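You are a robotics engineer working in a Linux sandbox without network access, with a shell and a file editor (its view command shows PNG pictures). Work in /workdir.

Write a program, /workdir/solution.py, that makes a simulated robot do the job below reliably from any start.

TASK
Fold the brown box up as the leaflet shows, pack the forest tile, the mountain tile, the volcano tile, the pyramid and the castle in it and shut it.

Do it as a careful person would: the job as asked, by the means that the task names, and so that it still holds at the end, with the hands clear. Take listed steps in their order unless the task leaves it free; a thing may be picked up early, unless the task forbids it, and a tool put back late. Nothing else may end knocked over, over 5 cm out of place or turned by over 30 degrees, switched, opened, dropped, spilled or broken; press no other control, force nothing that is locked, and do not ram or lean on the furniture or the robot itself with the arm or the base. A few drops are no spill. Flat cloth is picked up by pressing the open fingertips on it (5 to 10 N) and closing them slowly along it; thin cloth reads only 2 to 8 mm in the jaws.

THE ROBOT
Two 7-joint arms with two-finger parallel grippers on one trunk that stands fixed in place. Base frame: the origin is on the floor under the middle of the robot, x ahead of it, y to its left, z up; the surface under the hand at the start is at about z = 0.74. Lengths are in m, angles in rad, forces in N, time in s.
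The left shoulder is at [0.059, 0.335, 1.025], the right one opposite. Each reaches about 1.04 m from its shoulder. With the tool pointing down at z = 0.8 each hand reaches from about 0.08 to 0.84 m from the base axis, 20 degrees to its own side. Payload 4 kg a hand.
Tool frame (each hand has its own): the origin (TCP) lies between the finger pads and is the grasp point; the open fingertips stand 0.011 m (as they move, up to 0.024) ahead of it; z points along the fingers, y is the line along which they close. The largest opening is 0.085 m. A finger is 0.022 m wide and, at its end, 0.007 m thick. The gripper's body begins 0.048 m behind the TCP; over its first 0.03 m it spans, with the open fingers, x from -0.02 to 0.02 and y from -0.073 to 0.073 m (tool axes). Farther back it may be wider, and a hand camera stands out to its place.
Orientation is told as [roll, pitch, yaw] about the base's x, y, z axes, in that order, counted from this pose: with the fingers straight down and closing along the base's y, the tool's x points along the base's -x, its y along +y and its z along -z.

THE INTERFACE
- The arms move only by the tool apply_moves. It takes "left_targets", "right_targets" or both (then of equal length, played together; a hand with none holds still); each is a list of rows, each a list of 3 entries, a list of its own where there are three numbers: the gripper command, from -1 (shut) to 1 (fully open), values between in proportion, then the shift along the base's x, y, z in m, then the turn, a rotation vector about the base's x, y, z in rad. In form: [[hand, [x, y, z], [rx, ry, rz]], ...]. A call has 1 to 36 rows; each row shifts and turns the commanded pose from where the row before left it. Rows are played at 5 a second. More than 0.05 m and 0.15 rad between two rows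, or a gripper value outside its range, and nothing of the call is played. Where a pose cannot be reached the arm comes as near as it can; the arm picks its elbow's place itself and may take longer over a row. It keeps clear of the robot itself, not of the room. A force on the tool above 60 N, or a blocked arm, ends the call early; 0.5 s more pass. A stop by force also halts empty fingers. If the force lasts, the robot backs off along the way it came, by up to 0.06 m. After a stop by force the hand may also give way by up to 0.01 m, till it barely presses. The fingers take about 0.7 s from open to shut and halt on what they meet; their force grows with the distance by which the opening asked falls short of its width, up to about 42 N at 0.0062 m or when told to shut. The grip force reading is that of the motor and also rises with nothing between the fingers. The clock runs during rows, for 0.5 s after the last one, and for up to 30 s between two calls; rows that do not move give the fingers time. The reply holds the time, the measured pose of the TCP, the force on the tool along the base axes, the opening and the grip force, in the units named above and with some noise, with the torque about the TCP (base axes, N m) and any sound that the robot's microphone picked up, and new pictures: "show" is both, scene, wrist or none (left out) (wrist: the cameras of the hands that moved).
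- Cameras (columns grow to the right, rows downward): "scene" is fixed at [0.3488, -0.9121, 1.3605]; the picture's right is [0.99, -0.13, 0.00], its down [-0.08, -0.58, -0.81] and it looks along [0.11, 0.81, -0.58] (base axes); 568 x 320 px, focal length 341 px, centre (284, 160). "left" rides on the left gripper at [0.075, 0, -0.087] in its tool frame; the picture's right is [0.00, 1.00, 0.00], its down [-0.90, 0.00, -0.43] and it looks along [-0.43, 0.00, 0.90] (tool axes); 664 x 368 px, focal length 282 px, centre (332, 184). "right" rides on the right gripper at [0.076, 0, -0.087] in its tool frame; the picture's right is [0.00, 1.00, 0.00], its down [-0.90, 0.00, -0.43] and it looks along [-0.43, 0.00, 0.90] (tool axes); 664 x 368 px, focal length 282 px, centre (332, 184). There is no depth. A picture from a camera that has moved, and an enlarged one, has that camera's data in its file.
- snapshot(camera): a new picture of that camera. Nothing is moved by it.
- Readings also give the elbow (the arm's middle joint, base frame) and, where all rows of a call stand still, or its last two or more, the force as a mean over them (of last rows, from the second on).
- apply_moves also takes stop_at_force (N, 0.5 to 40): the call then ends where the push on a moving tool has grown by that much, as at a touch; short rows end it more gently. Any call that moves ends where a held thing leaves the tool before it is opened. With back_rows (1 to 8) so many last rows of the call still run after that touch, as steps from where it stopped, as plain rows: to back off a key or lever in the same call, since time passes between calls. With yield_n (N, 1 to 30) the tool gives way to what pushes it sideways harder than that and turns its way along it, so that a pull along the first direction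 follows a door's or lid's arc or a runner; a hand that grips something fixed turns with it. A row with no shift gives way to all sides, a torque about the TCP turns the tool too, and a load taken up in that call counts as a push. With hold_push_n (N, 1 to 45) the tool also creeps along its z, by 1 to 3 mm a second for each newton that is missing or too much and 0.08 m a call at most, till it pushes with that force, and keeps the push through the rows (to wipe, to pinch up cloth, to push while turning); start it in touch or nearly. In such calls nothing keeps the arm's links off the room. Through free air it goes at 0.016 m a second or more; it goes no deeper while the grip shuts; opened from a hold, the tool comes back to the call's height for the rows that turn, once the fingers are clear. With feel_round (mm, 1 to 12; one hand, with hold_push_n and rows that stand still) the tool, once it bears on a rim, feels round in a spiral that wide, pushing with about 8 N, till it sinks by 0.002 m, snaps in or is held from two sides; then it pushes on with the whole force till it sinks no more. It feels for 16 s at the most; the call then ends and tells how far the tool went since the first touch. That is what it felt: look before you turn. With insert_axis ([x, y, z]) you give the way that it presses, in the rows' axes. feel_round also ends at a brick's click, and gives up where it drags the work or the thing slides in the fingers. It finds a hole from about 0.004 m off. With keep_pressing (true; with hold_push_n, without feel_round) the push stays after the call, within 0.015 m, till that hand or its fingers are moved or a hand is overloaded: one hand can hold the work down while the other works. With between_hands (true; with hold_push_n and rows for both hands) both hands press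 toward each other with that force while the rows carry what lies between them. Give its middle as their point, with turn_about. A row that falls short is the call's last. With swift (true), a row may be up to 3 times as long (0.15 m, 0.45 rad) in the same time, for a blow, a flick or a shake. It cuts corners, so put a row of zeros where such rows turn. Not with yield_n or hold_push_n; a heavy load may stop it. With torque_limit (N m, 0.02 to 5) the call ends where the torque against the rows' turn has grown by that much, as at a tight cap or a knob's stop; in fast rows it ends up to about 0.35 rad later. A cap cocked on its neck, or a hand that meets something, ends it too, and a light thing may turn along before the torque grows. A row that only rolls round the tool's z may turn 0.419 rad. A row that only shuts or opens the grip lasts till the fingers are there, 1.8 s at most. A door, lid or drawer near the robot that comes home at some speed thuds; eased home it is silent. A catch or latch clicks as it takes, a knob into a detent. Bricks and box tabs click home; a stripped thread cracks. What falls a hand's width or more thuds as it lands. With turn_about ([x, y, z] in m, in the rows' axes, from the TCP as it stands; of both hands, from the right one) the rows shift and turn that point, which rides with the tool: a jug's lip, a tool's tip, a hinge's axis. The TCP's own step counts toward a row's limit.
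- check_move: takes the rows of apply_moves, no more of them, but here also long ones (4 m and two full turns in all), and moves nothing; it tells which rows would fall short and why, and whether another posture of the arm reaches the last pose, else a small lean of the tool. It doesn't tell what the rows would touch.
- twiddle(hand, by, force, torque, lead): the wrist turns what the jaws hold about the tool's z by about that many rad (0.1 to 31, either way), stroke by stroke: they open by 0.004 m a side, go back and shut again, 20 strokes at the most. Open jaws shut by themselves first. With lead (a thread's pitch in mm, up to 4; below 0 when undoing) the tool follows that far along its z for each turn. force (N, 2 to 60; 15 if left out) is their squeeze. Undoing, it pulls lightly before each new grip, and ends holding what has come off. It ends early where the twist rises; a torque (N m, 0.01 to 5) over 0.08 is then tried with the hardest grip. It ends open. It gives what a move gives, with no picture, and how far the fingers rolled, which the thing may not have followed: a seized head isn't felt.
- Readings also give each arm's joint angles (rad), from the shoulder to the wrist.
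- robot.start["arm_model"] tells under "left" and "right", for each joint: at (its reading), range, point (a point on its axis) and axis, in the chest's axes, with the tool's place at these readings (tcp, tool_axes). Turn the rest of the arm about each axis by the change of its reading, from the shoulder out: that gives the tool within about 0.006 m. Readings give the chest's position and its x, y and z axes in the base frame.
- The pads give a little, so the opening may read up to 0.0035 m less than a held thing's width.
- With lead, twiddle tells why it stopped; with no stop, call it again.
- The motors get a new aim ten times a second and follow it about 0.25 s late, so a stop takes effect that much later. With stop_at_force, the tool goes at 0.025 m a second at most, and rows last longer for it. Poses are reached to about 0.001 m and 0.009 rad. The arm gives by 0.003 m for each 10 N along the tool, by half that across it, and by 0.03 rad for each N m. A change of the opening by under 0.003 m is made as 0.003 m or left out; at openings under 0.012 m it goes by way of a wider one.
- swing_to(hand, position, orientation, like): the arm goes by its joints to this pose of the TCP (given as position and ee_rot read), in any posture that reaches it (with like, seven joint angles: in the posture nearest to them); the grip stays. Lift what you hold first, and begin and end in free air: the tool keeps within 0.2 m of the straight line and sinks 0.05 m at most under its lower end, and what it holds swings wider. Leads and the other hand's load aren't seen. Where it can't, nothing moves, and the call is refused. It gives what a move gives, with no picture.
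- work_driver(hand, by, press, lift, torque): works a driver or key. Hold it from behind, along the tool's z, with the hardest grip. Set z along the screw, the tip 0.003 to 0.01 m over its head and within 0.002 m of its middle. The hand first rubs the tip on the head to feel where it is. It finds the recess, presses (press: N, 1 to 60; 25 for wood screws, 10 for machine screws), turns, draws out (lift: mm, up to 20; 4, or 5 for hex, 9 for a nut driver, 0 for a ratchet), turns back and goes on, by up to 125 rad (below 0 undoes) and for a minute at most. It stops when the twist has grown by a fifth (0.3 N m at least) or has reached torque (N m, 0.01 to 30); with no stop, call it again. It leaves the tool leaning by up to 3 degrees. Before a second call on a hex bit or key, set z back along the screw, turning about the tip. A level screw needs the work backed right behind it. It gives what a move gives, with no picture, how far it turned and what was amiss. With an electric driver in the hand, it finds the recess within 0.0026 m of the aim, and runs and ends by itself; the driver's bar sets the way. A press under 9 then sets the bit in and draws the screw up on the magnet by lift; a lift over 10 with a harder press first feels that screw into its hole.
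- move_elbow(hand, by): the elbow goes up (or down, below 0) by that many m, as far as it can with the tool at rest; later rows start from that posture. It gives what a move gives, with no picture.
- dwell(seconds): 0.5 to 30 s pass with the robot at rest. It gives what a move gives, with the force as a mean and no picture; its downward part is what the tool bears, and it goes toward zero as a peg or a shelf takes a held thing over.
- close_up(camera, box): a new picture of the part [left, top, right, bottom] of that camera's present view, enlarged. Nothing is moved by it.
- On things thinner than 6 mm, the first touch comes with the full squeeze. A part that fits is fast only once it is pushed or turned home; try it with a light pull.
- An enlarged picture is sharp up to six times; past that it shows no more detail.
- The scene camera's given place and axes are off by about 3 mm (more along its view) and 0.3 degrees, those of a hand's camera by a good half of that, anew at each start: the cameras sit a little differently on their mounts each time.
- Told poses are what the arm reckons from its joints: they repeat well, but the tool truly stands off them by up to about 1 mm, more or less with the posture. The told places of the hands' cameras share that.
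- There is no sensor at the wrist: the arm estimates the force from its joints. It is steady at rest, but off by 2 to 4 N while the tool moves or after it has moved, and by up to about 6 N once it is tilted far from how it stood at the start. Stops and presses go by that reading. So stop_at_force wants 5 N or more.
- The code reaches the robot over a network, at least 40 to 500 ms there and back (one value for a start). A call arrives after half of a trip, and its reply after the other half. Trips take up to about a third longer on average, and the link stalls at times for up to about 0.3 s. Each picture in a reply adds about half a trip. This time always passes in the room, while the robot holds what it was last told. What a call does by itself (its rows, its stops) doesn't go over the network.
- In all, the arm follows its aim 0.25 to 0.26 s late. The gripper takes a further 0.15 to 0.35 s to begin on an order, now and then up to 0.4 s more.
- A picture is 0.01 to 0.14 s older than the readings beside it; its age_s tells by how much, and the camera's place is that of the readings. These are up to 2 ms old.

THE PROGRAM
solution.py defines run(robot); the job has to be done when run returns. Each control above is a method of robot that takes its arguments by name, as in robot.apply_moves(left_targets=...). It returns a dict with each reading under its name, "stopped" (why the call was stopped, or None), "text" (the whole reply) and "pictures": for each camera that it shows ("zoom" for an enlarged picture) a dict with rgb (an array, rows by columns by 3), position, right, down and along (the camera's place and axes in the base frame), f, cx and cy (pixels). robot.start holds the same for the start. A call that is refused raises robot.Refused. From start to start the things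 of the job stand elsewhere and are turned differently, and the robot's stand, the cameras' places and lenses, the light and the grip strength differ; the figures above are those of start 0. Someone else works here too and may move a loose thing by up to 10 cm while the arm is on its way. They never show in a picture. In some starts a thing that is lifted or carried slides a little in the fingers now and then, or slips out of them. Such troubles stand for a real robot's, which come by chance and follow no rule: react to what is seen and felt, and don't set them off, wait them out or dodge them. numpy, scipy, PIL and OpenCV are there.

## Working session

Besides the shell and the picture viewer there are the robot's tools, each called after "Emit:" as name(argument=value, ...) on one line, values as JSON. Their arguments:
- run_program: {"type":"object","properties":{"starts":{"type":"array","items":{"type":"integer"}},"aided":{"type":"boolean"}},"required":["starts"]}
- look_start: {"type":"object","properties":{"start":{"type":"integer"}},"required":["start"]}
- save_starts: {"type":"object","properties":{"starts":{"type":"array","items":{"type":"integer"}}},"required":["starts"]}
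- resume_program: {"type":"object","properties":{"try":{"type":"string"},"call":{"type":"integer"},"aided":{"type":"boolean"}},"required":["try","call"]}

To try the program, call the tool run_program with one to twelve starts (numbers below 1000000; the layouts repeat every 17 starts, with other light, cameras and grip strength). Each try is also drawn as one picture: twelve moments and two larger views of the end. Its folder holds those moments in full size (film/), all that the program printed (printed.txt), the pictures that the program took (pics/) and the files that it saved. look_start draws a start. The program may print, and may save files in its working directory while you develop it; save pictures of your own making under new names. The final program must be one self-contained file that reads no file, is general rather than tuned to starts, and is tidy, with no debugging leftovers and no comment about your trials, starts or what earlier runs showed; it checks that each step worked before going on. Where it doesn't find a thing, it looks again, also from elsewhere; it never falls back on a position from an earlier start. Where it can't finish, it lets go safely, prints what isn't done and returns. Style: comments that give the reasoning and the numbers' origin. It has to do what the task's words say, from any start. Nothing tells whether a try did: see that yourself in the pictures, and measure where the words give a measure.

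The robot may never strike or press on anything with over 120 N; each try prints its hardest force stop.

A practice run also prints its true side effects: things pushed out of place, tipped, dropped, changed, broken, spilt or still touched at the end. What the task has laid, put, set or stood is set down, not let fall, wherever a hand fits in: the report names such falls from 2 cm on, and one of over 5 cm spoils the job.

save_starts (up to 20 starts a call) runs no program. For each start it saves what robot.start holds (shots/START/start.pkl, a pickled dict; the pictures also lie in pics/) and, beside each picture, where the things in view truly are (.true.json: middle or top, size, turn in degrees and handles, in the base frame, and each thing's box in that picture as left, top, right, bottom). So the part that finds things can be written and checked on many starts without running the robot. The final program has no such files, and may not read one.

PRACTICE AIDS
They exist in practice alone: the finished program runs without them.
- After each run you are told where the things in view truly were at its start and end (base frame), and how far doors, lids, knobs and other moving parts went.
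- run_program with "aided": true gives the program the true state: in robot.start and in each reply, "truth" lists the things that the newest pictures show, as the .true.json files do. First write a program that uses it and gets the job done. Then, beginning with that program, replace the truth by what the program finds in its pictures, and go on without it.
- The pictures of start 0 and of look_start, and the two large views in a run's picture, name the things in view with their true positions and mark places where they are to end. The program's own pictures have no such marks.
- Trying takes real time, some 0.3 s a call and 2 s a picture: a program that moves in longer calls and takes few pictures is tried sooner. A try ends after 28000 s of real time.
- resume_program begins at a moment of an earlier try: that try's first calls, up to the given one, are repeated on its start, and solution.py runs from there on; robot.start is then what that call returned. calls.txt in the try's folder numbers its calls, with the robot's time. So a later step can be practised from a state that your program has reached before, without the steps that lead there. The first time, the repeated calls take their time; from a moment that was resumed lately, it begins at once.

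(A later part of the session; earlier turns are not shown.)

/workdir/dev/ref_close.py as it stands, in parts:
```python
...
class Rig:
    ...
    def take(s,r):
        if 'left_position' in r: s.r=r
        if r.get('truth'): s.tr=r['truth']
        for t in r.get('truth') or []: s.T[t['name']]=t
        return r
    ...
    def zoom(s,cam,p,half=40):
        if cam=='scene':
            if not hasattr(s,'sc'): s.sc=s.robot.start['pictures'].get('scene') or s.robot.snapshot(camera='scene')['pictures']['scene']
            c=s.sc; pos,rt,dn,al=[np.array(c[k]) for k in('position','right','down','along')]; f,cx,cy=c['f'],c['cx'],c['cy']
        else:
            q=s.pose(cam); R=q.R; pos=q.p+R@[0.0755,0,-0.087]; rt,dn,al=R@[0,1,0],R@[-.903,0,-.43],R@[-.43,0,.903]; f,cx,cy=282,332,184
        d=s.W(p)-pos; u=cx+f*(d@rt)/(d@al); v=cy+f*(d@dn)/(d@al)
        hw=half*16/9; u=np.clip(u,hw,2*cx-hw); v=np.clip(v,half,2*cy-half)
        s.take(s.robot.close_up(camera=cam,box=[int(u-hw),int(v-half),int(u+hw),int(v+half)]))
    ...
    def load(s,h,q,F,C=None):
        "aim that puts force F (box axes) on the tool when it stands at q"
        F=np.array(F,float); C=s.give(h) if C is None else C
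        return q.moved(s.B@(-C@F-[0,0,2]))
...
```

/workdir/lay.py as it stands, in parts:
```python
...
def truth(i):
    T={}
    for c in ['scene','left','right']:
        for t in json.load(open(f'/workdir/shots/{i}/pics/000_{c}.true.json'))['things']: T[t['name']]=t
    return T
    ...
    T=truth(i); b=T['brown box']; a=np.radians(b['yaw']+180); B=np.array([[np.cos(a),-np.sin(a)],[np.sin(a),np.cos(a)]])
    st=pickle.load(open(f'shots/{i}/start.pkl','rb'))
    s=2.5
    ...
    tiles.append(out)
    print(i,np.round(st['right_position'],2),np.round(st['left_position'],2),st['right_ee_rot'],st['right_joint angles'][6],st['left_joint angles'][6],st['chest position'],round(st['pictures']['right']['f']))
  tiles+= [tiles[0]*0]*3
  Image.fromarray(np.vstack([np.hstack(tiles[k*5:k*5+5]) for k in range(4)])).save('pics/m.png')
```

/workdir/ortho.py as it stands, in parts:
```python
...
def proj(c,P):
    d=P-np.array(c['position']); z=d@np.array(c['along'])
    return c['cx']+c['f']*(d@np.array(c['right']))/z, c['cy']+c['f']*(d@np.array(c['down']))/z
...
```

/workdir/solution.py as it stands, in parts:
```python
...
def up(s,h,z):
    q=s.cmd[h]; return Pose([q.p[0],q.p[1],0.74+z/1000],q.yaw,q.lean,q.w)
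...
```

```bash
cd /workdir && python3 - <<'E'
import pickle,numpy as np,cv2
from PIL import Image
ims=[]
for i in range(17):
    st=pickle.load(open(f'shots/{i}/start.pkl','rb')); c=st['pictures']['scene']
    im=cv2.resize(c['rgb'],None,fx=.7,fy=.7,interpolation=cv2.INTER_AREA); cv2.putText(im,str(i),(4,20),0,.7,(255,255,0),2); ims.append(im)
    print(i,np.round(c['position'],2),round(c['f']),c['rgb'].shape[:2],[ (round(st['pictures'][h]['f']),) for h in('left','right')],np.round(st['left_position'],2),np.round(st['right_position'],2),np.round(st['chest position'],3))
ims+=[ims[0]*0]*3
Image.fromarray(np.vstack([np.hstack(ims[i:i+4]) for i in range(0,20,4)])).save('pics/m.png')
E
```

```text
0 [ 0.35 -0.91  1.36] 341 (320, 568) [(282,), (282,)] [0.47 0.28 1.08] [ 0.45 -0.11  1.08] [-0.     0.     1.025]
1 [ 0.14 -0.72  1.43] 313 (320, 568) [(282,), (282,)] [0.51 0.19 1.02] [ 0.44 -0.13  1.06] [-0.    -0.     1.025]
2 [-0.14  0.35  1.37] 440 (320, 568) [(282,), (282,)] [0.5  0.21 1.  ] [ 0.47 -0.28  1.06] [ 0.    -0.     1.025]
3 [-0.23 -1.06  2.01] 440 (320, 568) [(282,), (282,)] [0.5  0.42 1.02] [ 0.53 -0.12  1.01] [ 0.    -0.     1.025]
4 [ 0.11 -0.74  1.44] 440 (320, 568) [(282,), (282,)] [0.49 0.23 0.97] [ 0.5  -0.2   0.98] [ 0.    -0.     1.025]
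5 [ 0.5  -1.15  1.53] 440 (320, 568) [(282,), (282,)] [0.48 0.25 1.  ] [ 0.49 -0.23  1.06] [ 0.    -0.     1.025]
6 [ 0.1  -0.76  1.46] 338 (320, 568) [(282,), (282,)] [0.5  0.22 0.97] [ 0.51 -0.2   0.98] [0.    0.    1.025]
7 [ 0.15 -0.84  1.41] 390 (320, 568) [(282,), (282,)] [0.43 0.16 1.06] [ 0.5  -0.21  1.06] [0.    0.    1.025]
8 [-0.65 -1.33  2.32] 440 (320, 568) [(282,), (282,)] [0.46 0.29 1.07] [ 0.45 -0.09  1.06] [0.    0.    1.025]
9 [ 0.3  -0.72  1.65] 429 (320, 568) [(282,), (282,)] [0.48 0.26 1.07] [ 0.51 -0.18  1.03] [0.    0.    1.025]
10 [ 0.26 -0.69  1.45] 339 (320, 568) [(282,), (282,)] [0.48 0.58 1.02] [0.37 0.03 1.04] [-0.     0.     1.025]
11 [-0.06  0.37  1.45] 440 (320, 568) [(282,), (282,)] [0.49 0.23 0.99] [ 0.43 -0.17  1.08] [0.    0.    1.025]
12 [0.12 0.31 1.61] 374 (320, 568) [(282,), (282,)] [0.5 0.2 1. ] [ 0.5  -0.22  1.06] [-0.    -0.     1.025]
13 [ 0.3  -0.85  1.41] 321 (320, 568) [(282,), (282,)] [0.51 0.2  0.98] [ 0.53 -0.33  1.  ] [ 0.    -0.     1.025]
14 [ 0.07 -0.68  1.41] 440 (320, 568) [(282,), (282,)] [0.46 0.29 1.08] [ 0.53 -0.13  0.99] [-0.    -0.     1.025]
15 [ 0.43 -0.66  1.57] 330 (320, 568) [(282,), (282,)] [0.47 0.5  1.04] [ 0.46 -0.06  1.02] [ 0.    -0.     1.025]
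16 [ 0.19 -0.73  1.43] 318 (320, 568) [(282,), (282,)] [0.44 0.5  1.06] [ 0.37 -0.04  1.08] [0.    0.    1.025]
```

View /workdir/pics/m.png

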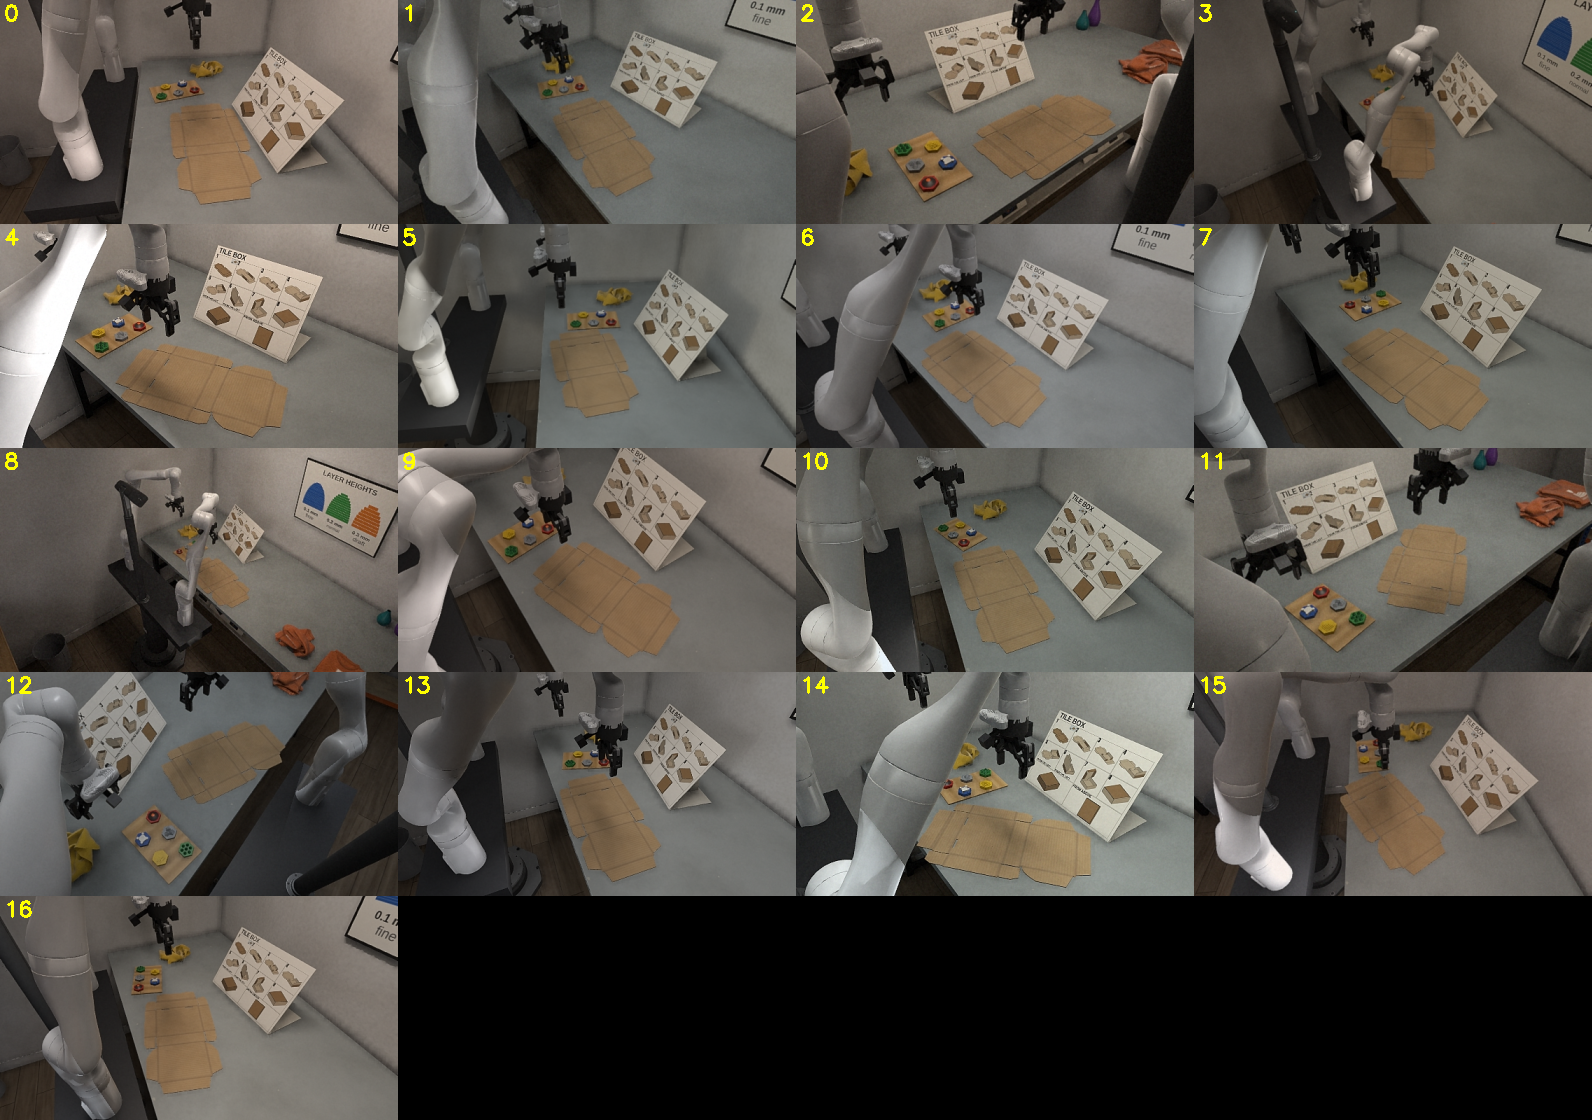

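```bash
cd /workdir && python3 - <<'E'
import pickle,numpy as np,cv2
from PIL import Image
from ortho import proj
ims=[]; s=0.003
for i in range(17):
    st=pickle.load(open(f'shots/{i}/start.pkl','rb'))
    Y,X=np.meshgrid(np.arange(.5,-.7,-s),np.arange(1.0,.1,-s)); P=np.dstack([X,Y,X*0+.74])
    out=np.zeros(X.shape+(3,),'u1')
    for cam in('scene',):
        c=st['pictures'][cam]; u,v=proj(c,P); h,w=c['rgb'].shape[:2]
        out=cv2.remap(c['rgb'],(u-.5).astype('f4'),(v-.5).astype('f4'),cv2.INTER_LINEAR)
    out=(255*(out/255)**0.7).astype('u1')
    px=lambda x,y:(int((.5-y)/s),int((1-x)/s))
    for x in np.arange(.2,1,.1): cv2.line(out,px(x,.5),px(x,-.7),(255,0,0) if abs(x-.5)<.01 else (90,90,255)); 
    for y in np.arange(-.6,.5,.2): cv2.line(out,px(.1,y),px(1,y),(255,0,0) if abs(y)<.01 else (90,90,255))
    cv2.putText(out,str(i),(4,20),0,.7,(255,255,0),2); ims.append(out)
ims+=[ims[0]*0]*3
Image.fromarray(np.vstack([np.hstack(ims[i:i+4]) for i in range(0,20,4)])).save('pics/m.png')
E
```

```text
(no output)
```

View /workdir/pics/m.png

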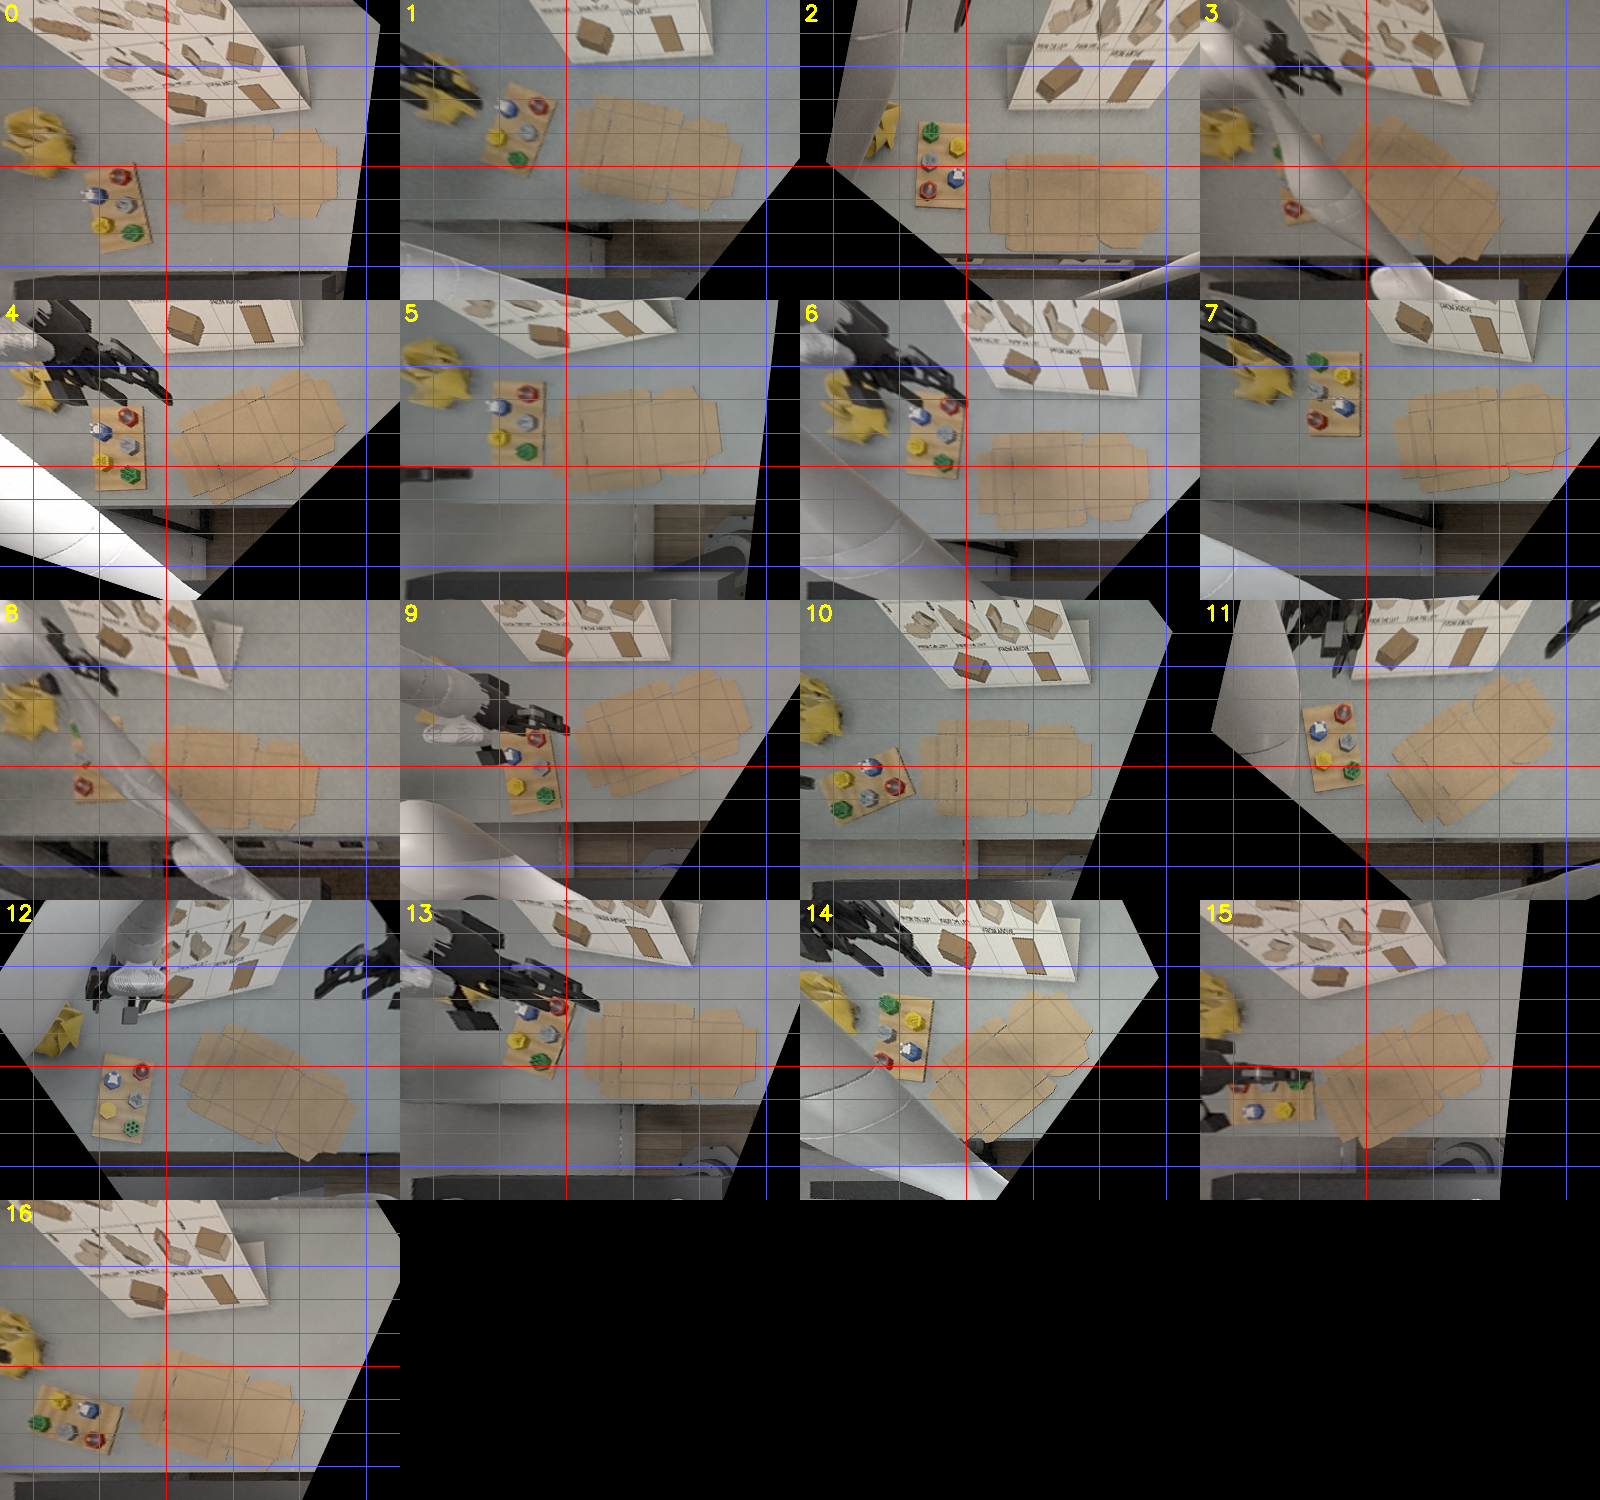

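View /workdir/pics/ortho.png

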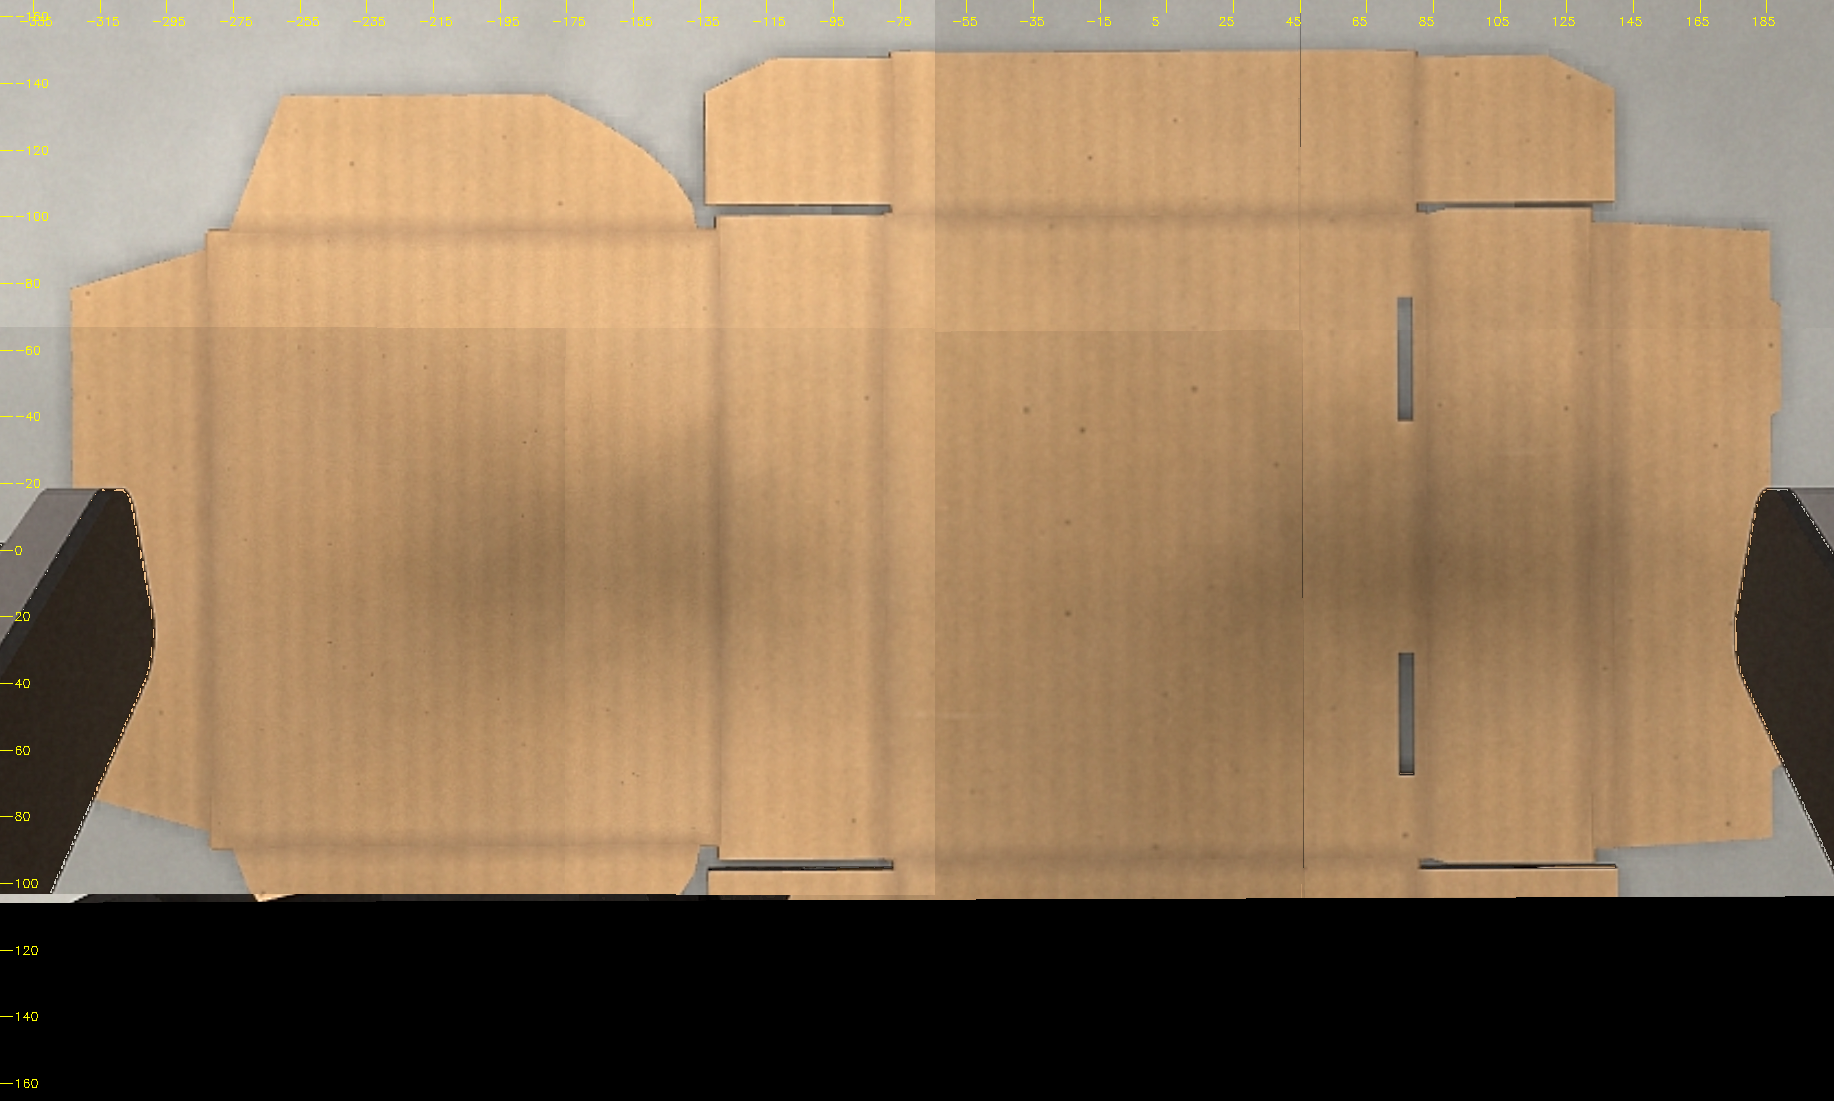

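```bash
cd /workdir
python3 - <<'E'
from lay import truth
for n,t in truth(0).items():
    if n.startswith('brown'): print(n[10:],t.get('centre'),t.get('size'),t.get('hinge',''),{k:v for k,v in t.items() if k not in('name','centre','size','box','yaw','tilt','foot_top_z','hinge','now','shut','open')})
E
```

```text
 [0.485, -0.185, 0.741] [0.193, 0.163, 0.003]  {}
inside None [0.166, 0.126]  {'top': [0.485, -0.186, 0.743]}
front wall [0.485, -0.078, 0.741] None  {'moves': 'turns', 'axis': [1.0, 0.0, 0.0], 'pivot': [0.485, -0.103, 0.741], 'shut_open': [90.0, 0.0]}
wall top [0.485, -0.051, 0.741] None  {'moves': 'turns', 'axis': [1.0, 0.0, 0.0], 'pivot': [0.485, -0.054, 0.741], 'shut_open': [90.0, 0.0]}
right front ear [0.364, -0.078, 0.741] None  {'handles': [[0.368, -0.055, 0.741]], 'moves': 'turns', 'axis': [1.0, 0.0, 0.0], 'pivot': [0.363, -0.107, 0.741], 'shut_open': [90.0, 0.0]}
inner wall [0.485, -0.023, 0.741] None  {'handles': [[0.485, -0.007, 0.741]], 'moves': 'turns', 'axis': [1.0, 0.0, 0.0], 'pivot': [0.485, -0.047, 0.741], 'shut_open': [90.0, 0.0]}
right side [0.364, -0.185, 0.741] None  {'moves': 'turns', 'axis': [0.0, 1.0, 0.0], 'pivot': [0.389, -0.185, 0.741], 'shut_open': [90.0, 0.0]}
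left front ear [0.606, -0.077, 0.741] None  {'handles': [[0.596, -0.054, 0.741]], 'moves': 'turns', 'axis': [1.0, 0.0, 0.0], 'pivot': [0.607, -0.106, 0.741], 'shut_open': [90.0, 0.0]}
left side [0.606, -0.184, 0.741] None  {'moves': 'turns', 'axis': [0.0, -1.0, 0.0], 'pivot': [0.582, -0.184, 0.741], 'shut_open': [90.0, 0.0]}
```

```bash
mkdir -p /workdir/src && cd /workdir && cat > src/a_rig.py <<'E'
"""Fold the tile box from its flat blank, pack the five tiles and shut the lid.

Lengths are in mm, angles in degrees and forces in N; only Rig and View deal in the robot's units.
The box frame has its origin on the table under the middle of the box's floor: u runs across the
box (+u is the side far from the robot), v toward the front wall, z up.

Creased card springs back to 0.5 to 0.6 of the angle it was bent to. So panels that have to stand
by themselves (sides, ears, flap) are bent far past square, while the lid's wings are bent only to
square: their spring against the side walls is all that keeps the lid shut.
"""
import itertools
import re

import cv2
import numpy as np
from scipy.spatial.transform import Rotation

DEG = np.pi / 180
TABLE = 740.0
UP = np.array([0.0, 0.0, 1.0])
HANDS = ("left", "right")
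FINGERS_DOWN = np.diag([-1.0, 1.0, -1.0])
SHOULDER = {"left": np.array([59.0, 335, 1025]), "right": np.array([59.0, -335, 1025])}
WRIST = 310.0               # from the TCP back to the wrist's centre (arm_model)
WRIST_RANGE = (255, 720)    # from the shoulder, with the elbow folded and almost straight


class Trouble(Exception):
    """A step that could not be done; the text says which."""


def sin(a):
    return np.sin(a * DEG)


def cos(a):
    return np.cos(a * DEG)


def turn(vector):
    """Rotation matrix of a rotation vector in degrees."""
    return Rotation.from_rotvec(np.asarray(vector, float) * DEG).as_matrix()


def about_z(a):
    return np.array([[cos(a), -sin(a), 0], [sin(a), cos(a), 0], [0, 0, 1]])


def wrap(a, period=360):
    return (a + period / 2) % period - period / 2


def finger_length(opening):
    """How far the fingertips stand ahead of the TCP: 24 mm shut, 11 mm open, on an arc between."""
    return np.interp(opening, [0, 20, 40, 60, 85], [24, 23.7, 22, 18.7, 11])


class Pose:
    """A hand's TCP, its yaw, the way its wrist leans (x, y) and its opening.

    Yaw is kept wound rather than wrapped, so that the last joint never has to pass its stop: the
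    left hand works between 0 and 330, the right one between 0 and -330.
    """

    def __init__(self, p, yaw, lean=(0, 0), opening=0):
        self.p = np.array(p, float)
        self.yaw = yaw
        self.lean = np.array(lean, float)
        self.opening = opening
        self.R = turn([-self.lean[1], self.lean[0], 0]) @ about_z(yaw) @ FINGERS_DOWN

    @property
    def tip(self):
        return self.p + self.R[:, 2] * finger_length(self.opening)

    @property
    def wrist(self):
        return self.p - self.R[:, 2] * WRIST

    def toward(self, other, t):
        return Pose(self.p + (other.p - self.p) * t, self.yaw + (other.yaw - self.yaw) * t,
                    self.lean + (other.lean - self.lean) * t, other.opening)

    def moved(self, shift):
        return Pose(self.p + shift, self.yaw, self.lean, self.opening)

    def opened(self, opening):
        return Pose(self.p, self.yaw, self.lean, opening)

    def at_height(self, z):
        """The same pose with the fingertips z above the table."""
        return self.moved(UP * (TABLE + z - self.tip[2]))


def reach_margin(hand, wrist):
    """How far a wrist place (or an array of them) lies inside the arm's range."""
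    d = np.linalg.norm(wrist - SHOULDER[hand], axis=-1)
    return np.minimum(d - WRIST_RANGE[0], WRIST_RANGE[1] - d)


class Frame:
    """A place and a heading on the table."""

    def __init__(self, x, y, yaw):
        self.x, self.y, self.yaw = x, y, yaw

    @property
    def R(self):
        return about_z(self.yaw)

    def world(self, p):
        return np.asarray(p, float) @ self.R.T + [self.x, self.y, TABLE]

    def local(self, p):
        return (np.asarray(p, float) - [self.x, self.y, TABLE]) @ self.R

    def pose(self, p, yaw, lean=(0, 0), opening=0, spot=(0, 0)):
        """The pose that puts a spot of the fingertips at p.

        The spot is told from the middle between the tips, along u and v as they lie on the hand
        before it leans. A finger's end is 22 mm wide and 7 mm thick.
        """
        q = Pose([0, 0, 0], yaw + self.yaw, self.R[:2, :2] @ lean, opening)
        in_tool = (about_z(yaw) @ FINGERS_DOWN).T @ [*spot, 0] + UP * finger_length(opening)
        return q.moved(self.world(p) - q.R @ in_tool)


class Rig:
    """The two arms. Rows are relative, so the commanded pose of each hand is tracked in `aim`."""

    def __init__(self, robot):
        self.robot = robot
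        self.reply = robot.start
        self.model = robot.start["arm_model"]
        self.aim = {}
        for hand, sense in zip(HANDS, (1, -1)):
            q = self.pose(hand, sense * (180 - self.reply[hand + "_joint angles"][6] / DEG))
            self.aim[hand] = q.opened(min(q.opening, 85))

    def pose(self, hand, near=None):
        """The measured pose, with its yaw wound like the commanded one."""
        near = self.aim[hand].yaw if near is None else near
        R = Rotation.from_euler("xyz", self.reply[hand + "_ee_rot"]).as_matrix()
        flat = max(np.hypot(R[0, 2], R[1, 2]), 1e-9)
        lean = R[:2, 2] / flat * np.arctan2(flat, R[2, 2]) / DEG
        upright = turn([lean[1], -lean[0], 0]) @ R
        yaw = near + wrap(np.arctan2(upright[1, 0], upright[0, 0]) / DEG - near)
        return Pose(np.array(self.reply[hand + "_position"]) * 1000, yaw, lean, self.width(hand))

    def width(self, hand):
        return self.reply[hand + "_gripper_width"] * 1000

    def force(self, hand):
        return np.array(self.reply[hand + "_ft_force"])

    def adopt(self, hand):
        """Take the measured pose as the commanded one, as the robot does when it ends a call."""
        self.aim[hand] = self.pose(hand).opened(self.aim[hand].opening)

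    def dwell(self, seconds):
        self.reply = self.robot.dwell(seconds=seconds)

    def _rows(self, hand, way, step):
        poses, last = [], self.aim[hand]
        for q in [way] if isinstance(way, Pose) else way:
            angle = np.hypot(q.yaw - last.yaw, np.linalg.norm(q.lean - last.lean))
            # 7.5 degrees a row stays under the limit of 0.15 rad when turn and lean add up.
            n = max(1, int(np.ceil(max(np.linalg.norm(q.p - last.p) / step, angle / 7.5) - 1e-6)))
            poses += [last.toward(q, (k + 1) / n) for k in range(n)]
            last = q
        return poses

    def move(self, ways, step=40, rest=1, show="none", **limits):
        """Lead each hand of `ways` through its pose or list of poses, `step` mm a row at most.

        Returns why the robot ended the move early, or None.
        """
        plan = {hand: self._rows(hand, way, step) for hand, way in ways.items()}
        count = max(len(poses) for poses in plan.values()) + rest
        for poses in plan.values():
            poses += poses[-1:] * (count - len(poses))
        for first in range(0, count, 36):
            targets = {}
            for hand, poses in plan.items():
                chain = [self.aim[hand]] + poses[first:first + 36]
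                targets[hand + "_targets"] = [
                    [float(np.clip(b.opening / 42.5 - 1, -1, 1)), ((b.p - a.p) / 1000).tolist(),
                     Rotation.from_matrix(b.R @ a.R.T).as_rotvec().tolist()]
                    for a, b in zip(chain, chain[1:])]
                self.aim[hand] = chain[-1]
            self.reply = self.robot.apply_moves(
                **targets, **limits, show=show if first + 36 >= count else "none")
            stopped = self.reply["stopped"]
            if stopped or (limits and "out of reach" in self.reply["text"]):
                row = re.search(r"row (\d+)", stopped or "")
                for hand, poses in plan.items():
                    if row:
                        self.aim[hand] = poses[min(first + int(row.group(1)), count) - 1]
                    self.adopt(hand)
                return stopped or "out of reach"
        return None

    def travel(self, ways, step=40, rest=0, show="none"):
        """A move that ends in free air, where the hand has to arrive as told."""
        ways = {hand: [way] if isinstance(way, Pose) else way for hand, way in ways.items()}
        for _ in range(3):
            starts = {hand: self.aim[hand] for hand in ways}
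            stopped = self.move(ways, step, rest, show)
            if stopped and "left the tool" not in stopped:
                raise Trouble("a hand ran into something: " + stopped)
            # Lifting off pressed card reads as a lost load and ends the call: go on from there.
            for hand, way in ways.items():
                ways[hand] = self._ahead(starts[hand], way, self.aim[hand]) if stopped else way[-1:]
            astray = [h for h in ways if np.linalg.norm(self.pose(h).p - self.aim[h].p) > 2.5]
            if not stopped and not astray:
                return
            for hand in astray:
                self.adopt(hand)
        if max(np.linalg.norm(self.pose(h).p - way[-1].p) for h, way in ways.items()) > 15:
            raise Trouble("a hand did not get where it was sent")

    @staticmethod
    def _ahead(start, way, now):
        """The poses of a way that still lie ahead of `now`."""
        def detour(a, b):
            return (np.linalg.norm(now.p - a.p) + np.linalg.norm(b.p - now.p)
                    - np.linalg.norm(b.p - a.p))
        return way[int(np.argmin([detour(a, b) for a, b in zip([start] + way, way)])):]

    def over(self, hand, goal, height):
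        """The way to `goal` that crosses with the fingertips at least `height` above the table."""
        def lifted(q):
            return q.at_height(max(height, q.tip[2] - TABLE))
        return [lifted(self.aim[hand]), lifted(goal), goal]

    def give(self, hand):
        """Compliance of the fingertips in mm per N.

        Measured by pressing on the table: 1200 N m/rad in the four big joints, 700 in the wrist,
        and the stated give of 0.15 mm/N across the tool and nearly twice that along it.
        """
        model, angles = self.model[hand], self.reply[hand + "_joint angles"]
        points = np.array(model["point"] + [model["tcp"]])
        axes = np.array(model["axis"])
        for i in range(7):
            R = turn(axes[i] * (angles[i] - model["at"][i]) / DEG)
            points[i + 1:] = (points[i + 1:] - points[i]) @ R.T + points[i]
            axes[i + 1:] = axes[i + 1:] @ R.T
        along = self.aim[hand].R[:, 2]
        J = np.cross(axes, points[7] + along * 0.02 - points[:7]).T
        joints = 1000 * (J / ([1200] * 4 + [700] * 3)) @ J.T
        return joints + 0.15 * np.eye(3) + 0.13 * np.outer(along, along)

    @staticmethod
    def loaded(q, force, give):
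        """The aim that leaves the tool at q while `force` acts on it; 2 mm is the joints' slack."""
        return q.moved(-give @ force - 2 * UP)

    def press(self, spots, force):
        """Come down from just above and bear on each hand's spot with `force`, straight down."""
        self.travel({hand: q.moved(10 * UP) for hand, q in spots.items()}, rest=1)
        free = {hand: self.force(hand) for hand in spots}
        give = {hand: self.give(hand) for hand in spots}
        ways = {hand: [q, self.loaded(q, UP * min(force, 30), give[hand])]
                for hand, q in spots.items()}
        for _ in range(4):
            self.move(ways, step=6)
            lack = {hand: force - (self.force(hand) - free[hand])[2] for hand in spots}
            if max(map(abs, lack.values())) < 3.5:
                return
            ways = {hand: self.aim[hand].moved(-give[hand] @ UP * lack[hand]) for hand in spots}
        if max(lack.values()) > force / 2:
            raise Trouble("the card could not be held down")

    def bend(self, hand, q, limit=24):
        """Make up for the arm's give until the tool really stands at q, or pushes with `limit`."""
        for _ in range(2):
            miss = q.p - self.pose(hand).p
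            if np.linalg.norm(miss) < 0.8 or np.linalg.norm(self.force(hand)) > limit:
                return
            self.move({hand: self.aim[hand].moved(miss)}, step=4)
E
cat > src/x_survey.py <<'E'
import pickle
def run(robot):
    rig=Rig(robot); out=[]; T=Frame(0,0,0)
    def snap(ways):
        rig.travel(ways,rest=1,show='wrist'); out.append(dict(rig.reply))
    snap({'left':rig.over('left',T.pose([470,110,320],0,opening=85),320),'right':rig.over('right',T.pose([480,-220,320],-90,opening=85),320)})
    snap({'left':T.pose([450,60,320],180,opening=85),'right':T.pose([480,-330,320],-270,opening=85)})
    b=[t for t in robot.start['truth'] if t['name']=='brown box'][0]
    B=Frame(b['centre'][0]*1000,b['centre'][1]*1000,wrap(b['yaw']-180))
    snap({'left':B.pose([0,120,120],90,(0,15),85),'right':B.pose([0,-205,120],-270,(0,-10),85)})
    pickle.dump((b,out),open('survey.pkl','wb'))
    print([np.round(rig.pose(h).p-rig.aim[h].p,1) for h in HANDS])
E
cat > m.sh <<'E'
#!/bin/bash
# join source parts into solution.py
out=/workdir/solution.py; : > $out; first=1
for f in "$@"; do [ $first = 1 ] || printf '\n\n' >> $out; cat /workdir/src/$f.py >> $out; first=0; done
python3 -m py_compile $out && echo ok
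E
chmod +x m.sh; ./m.sh a_rig x_survey
```

```text
ok
```

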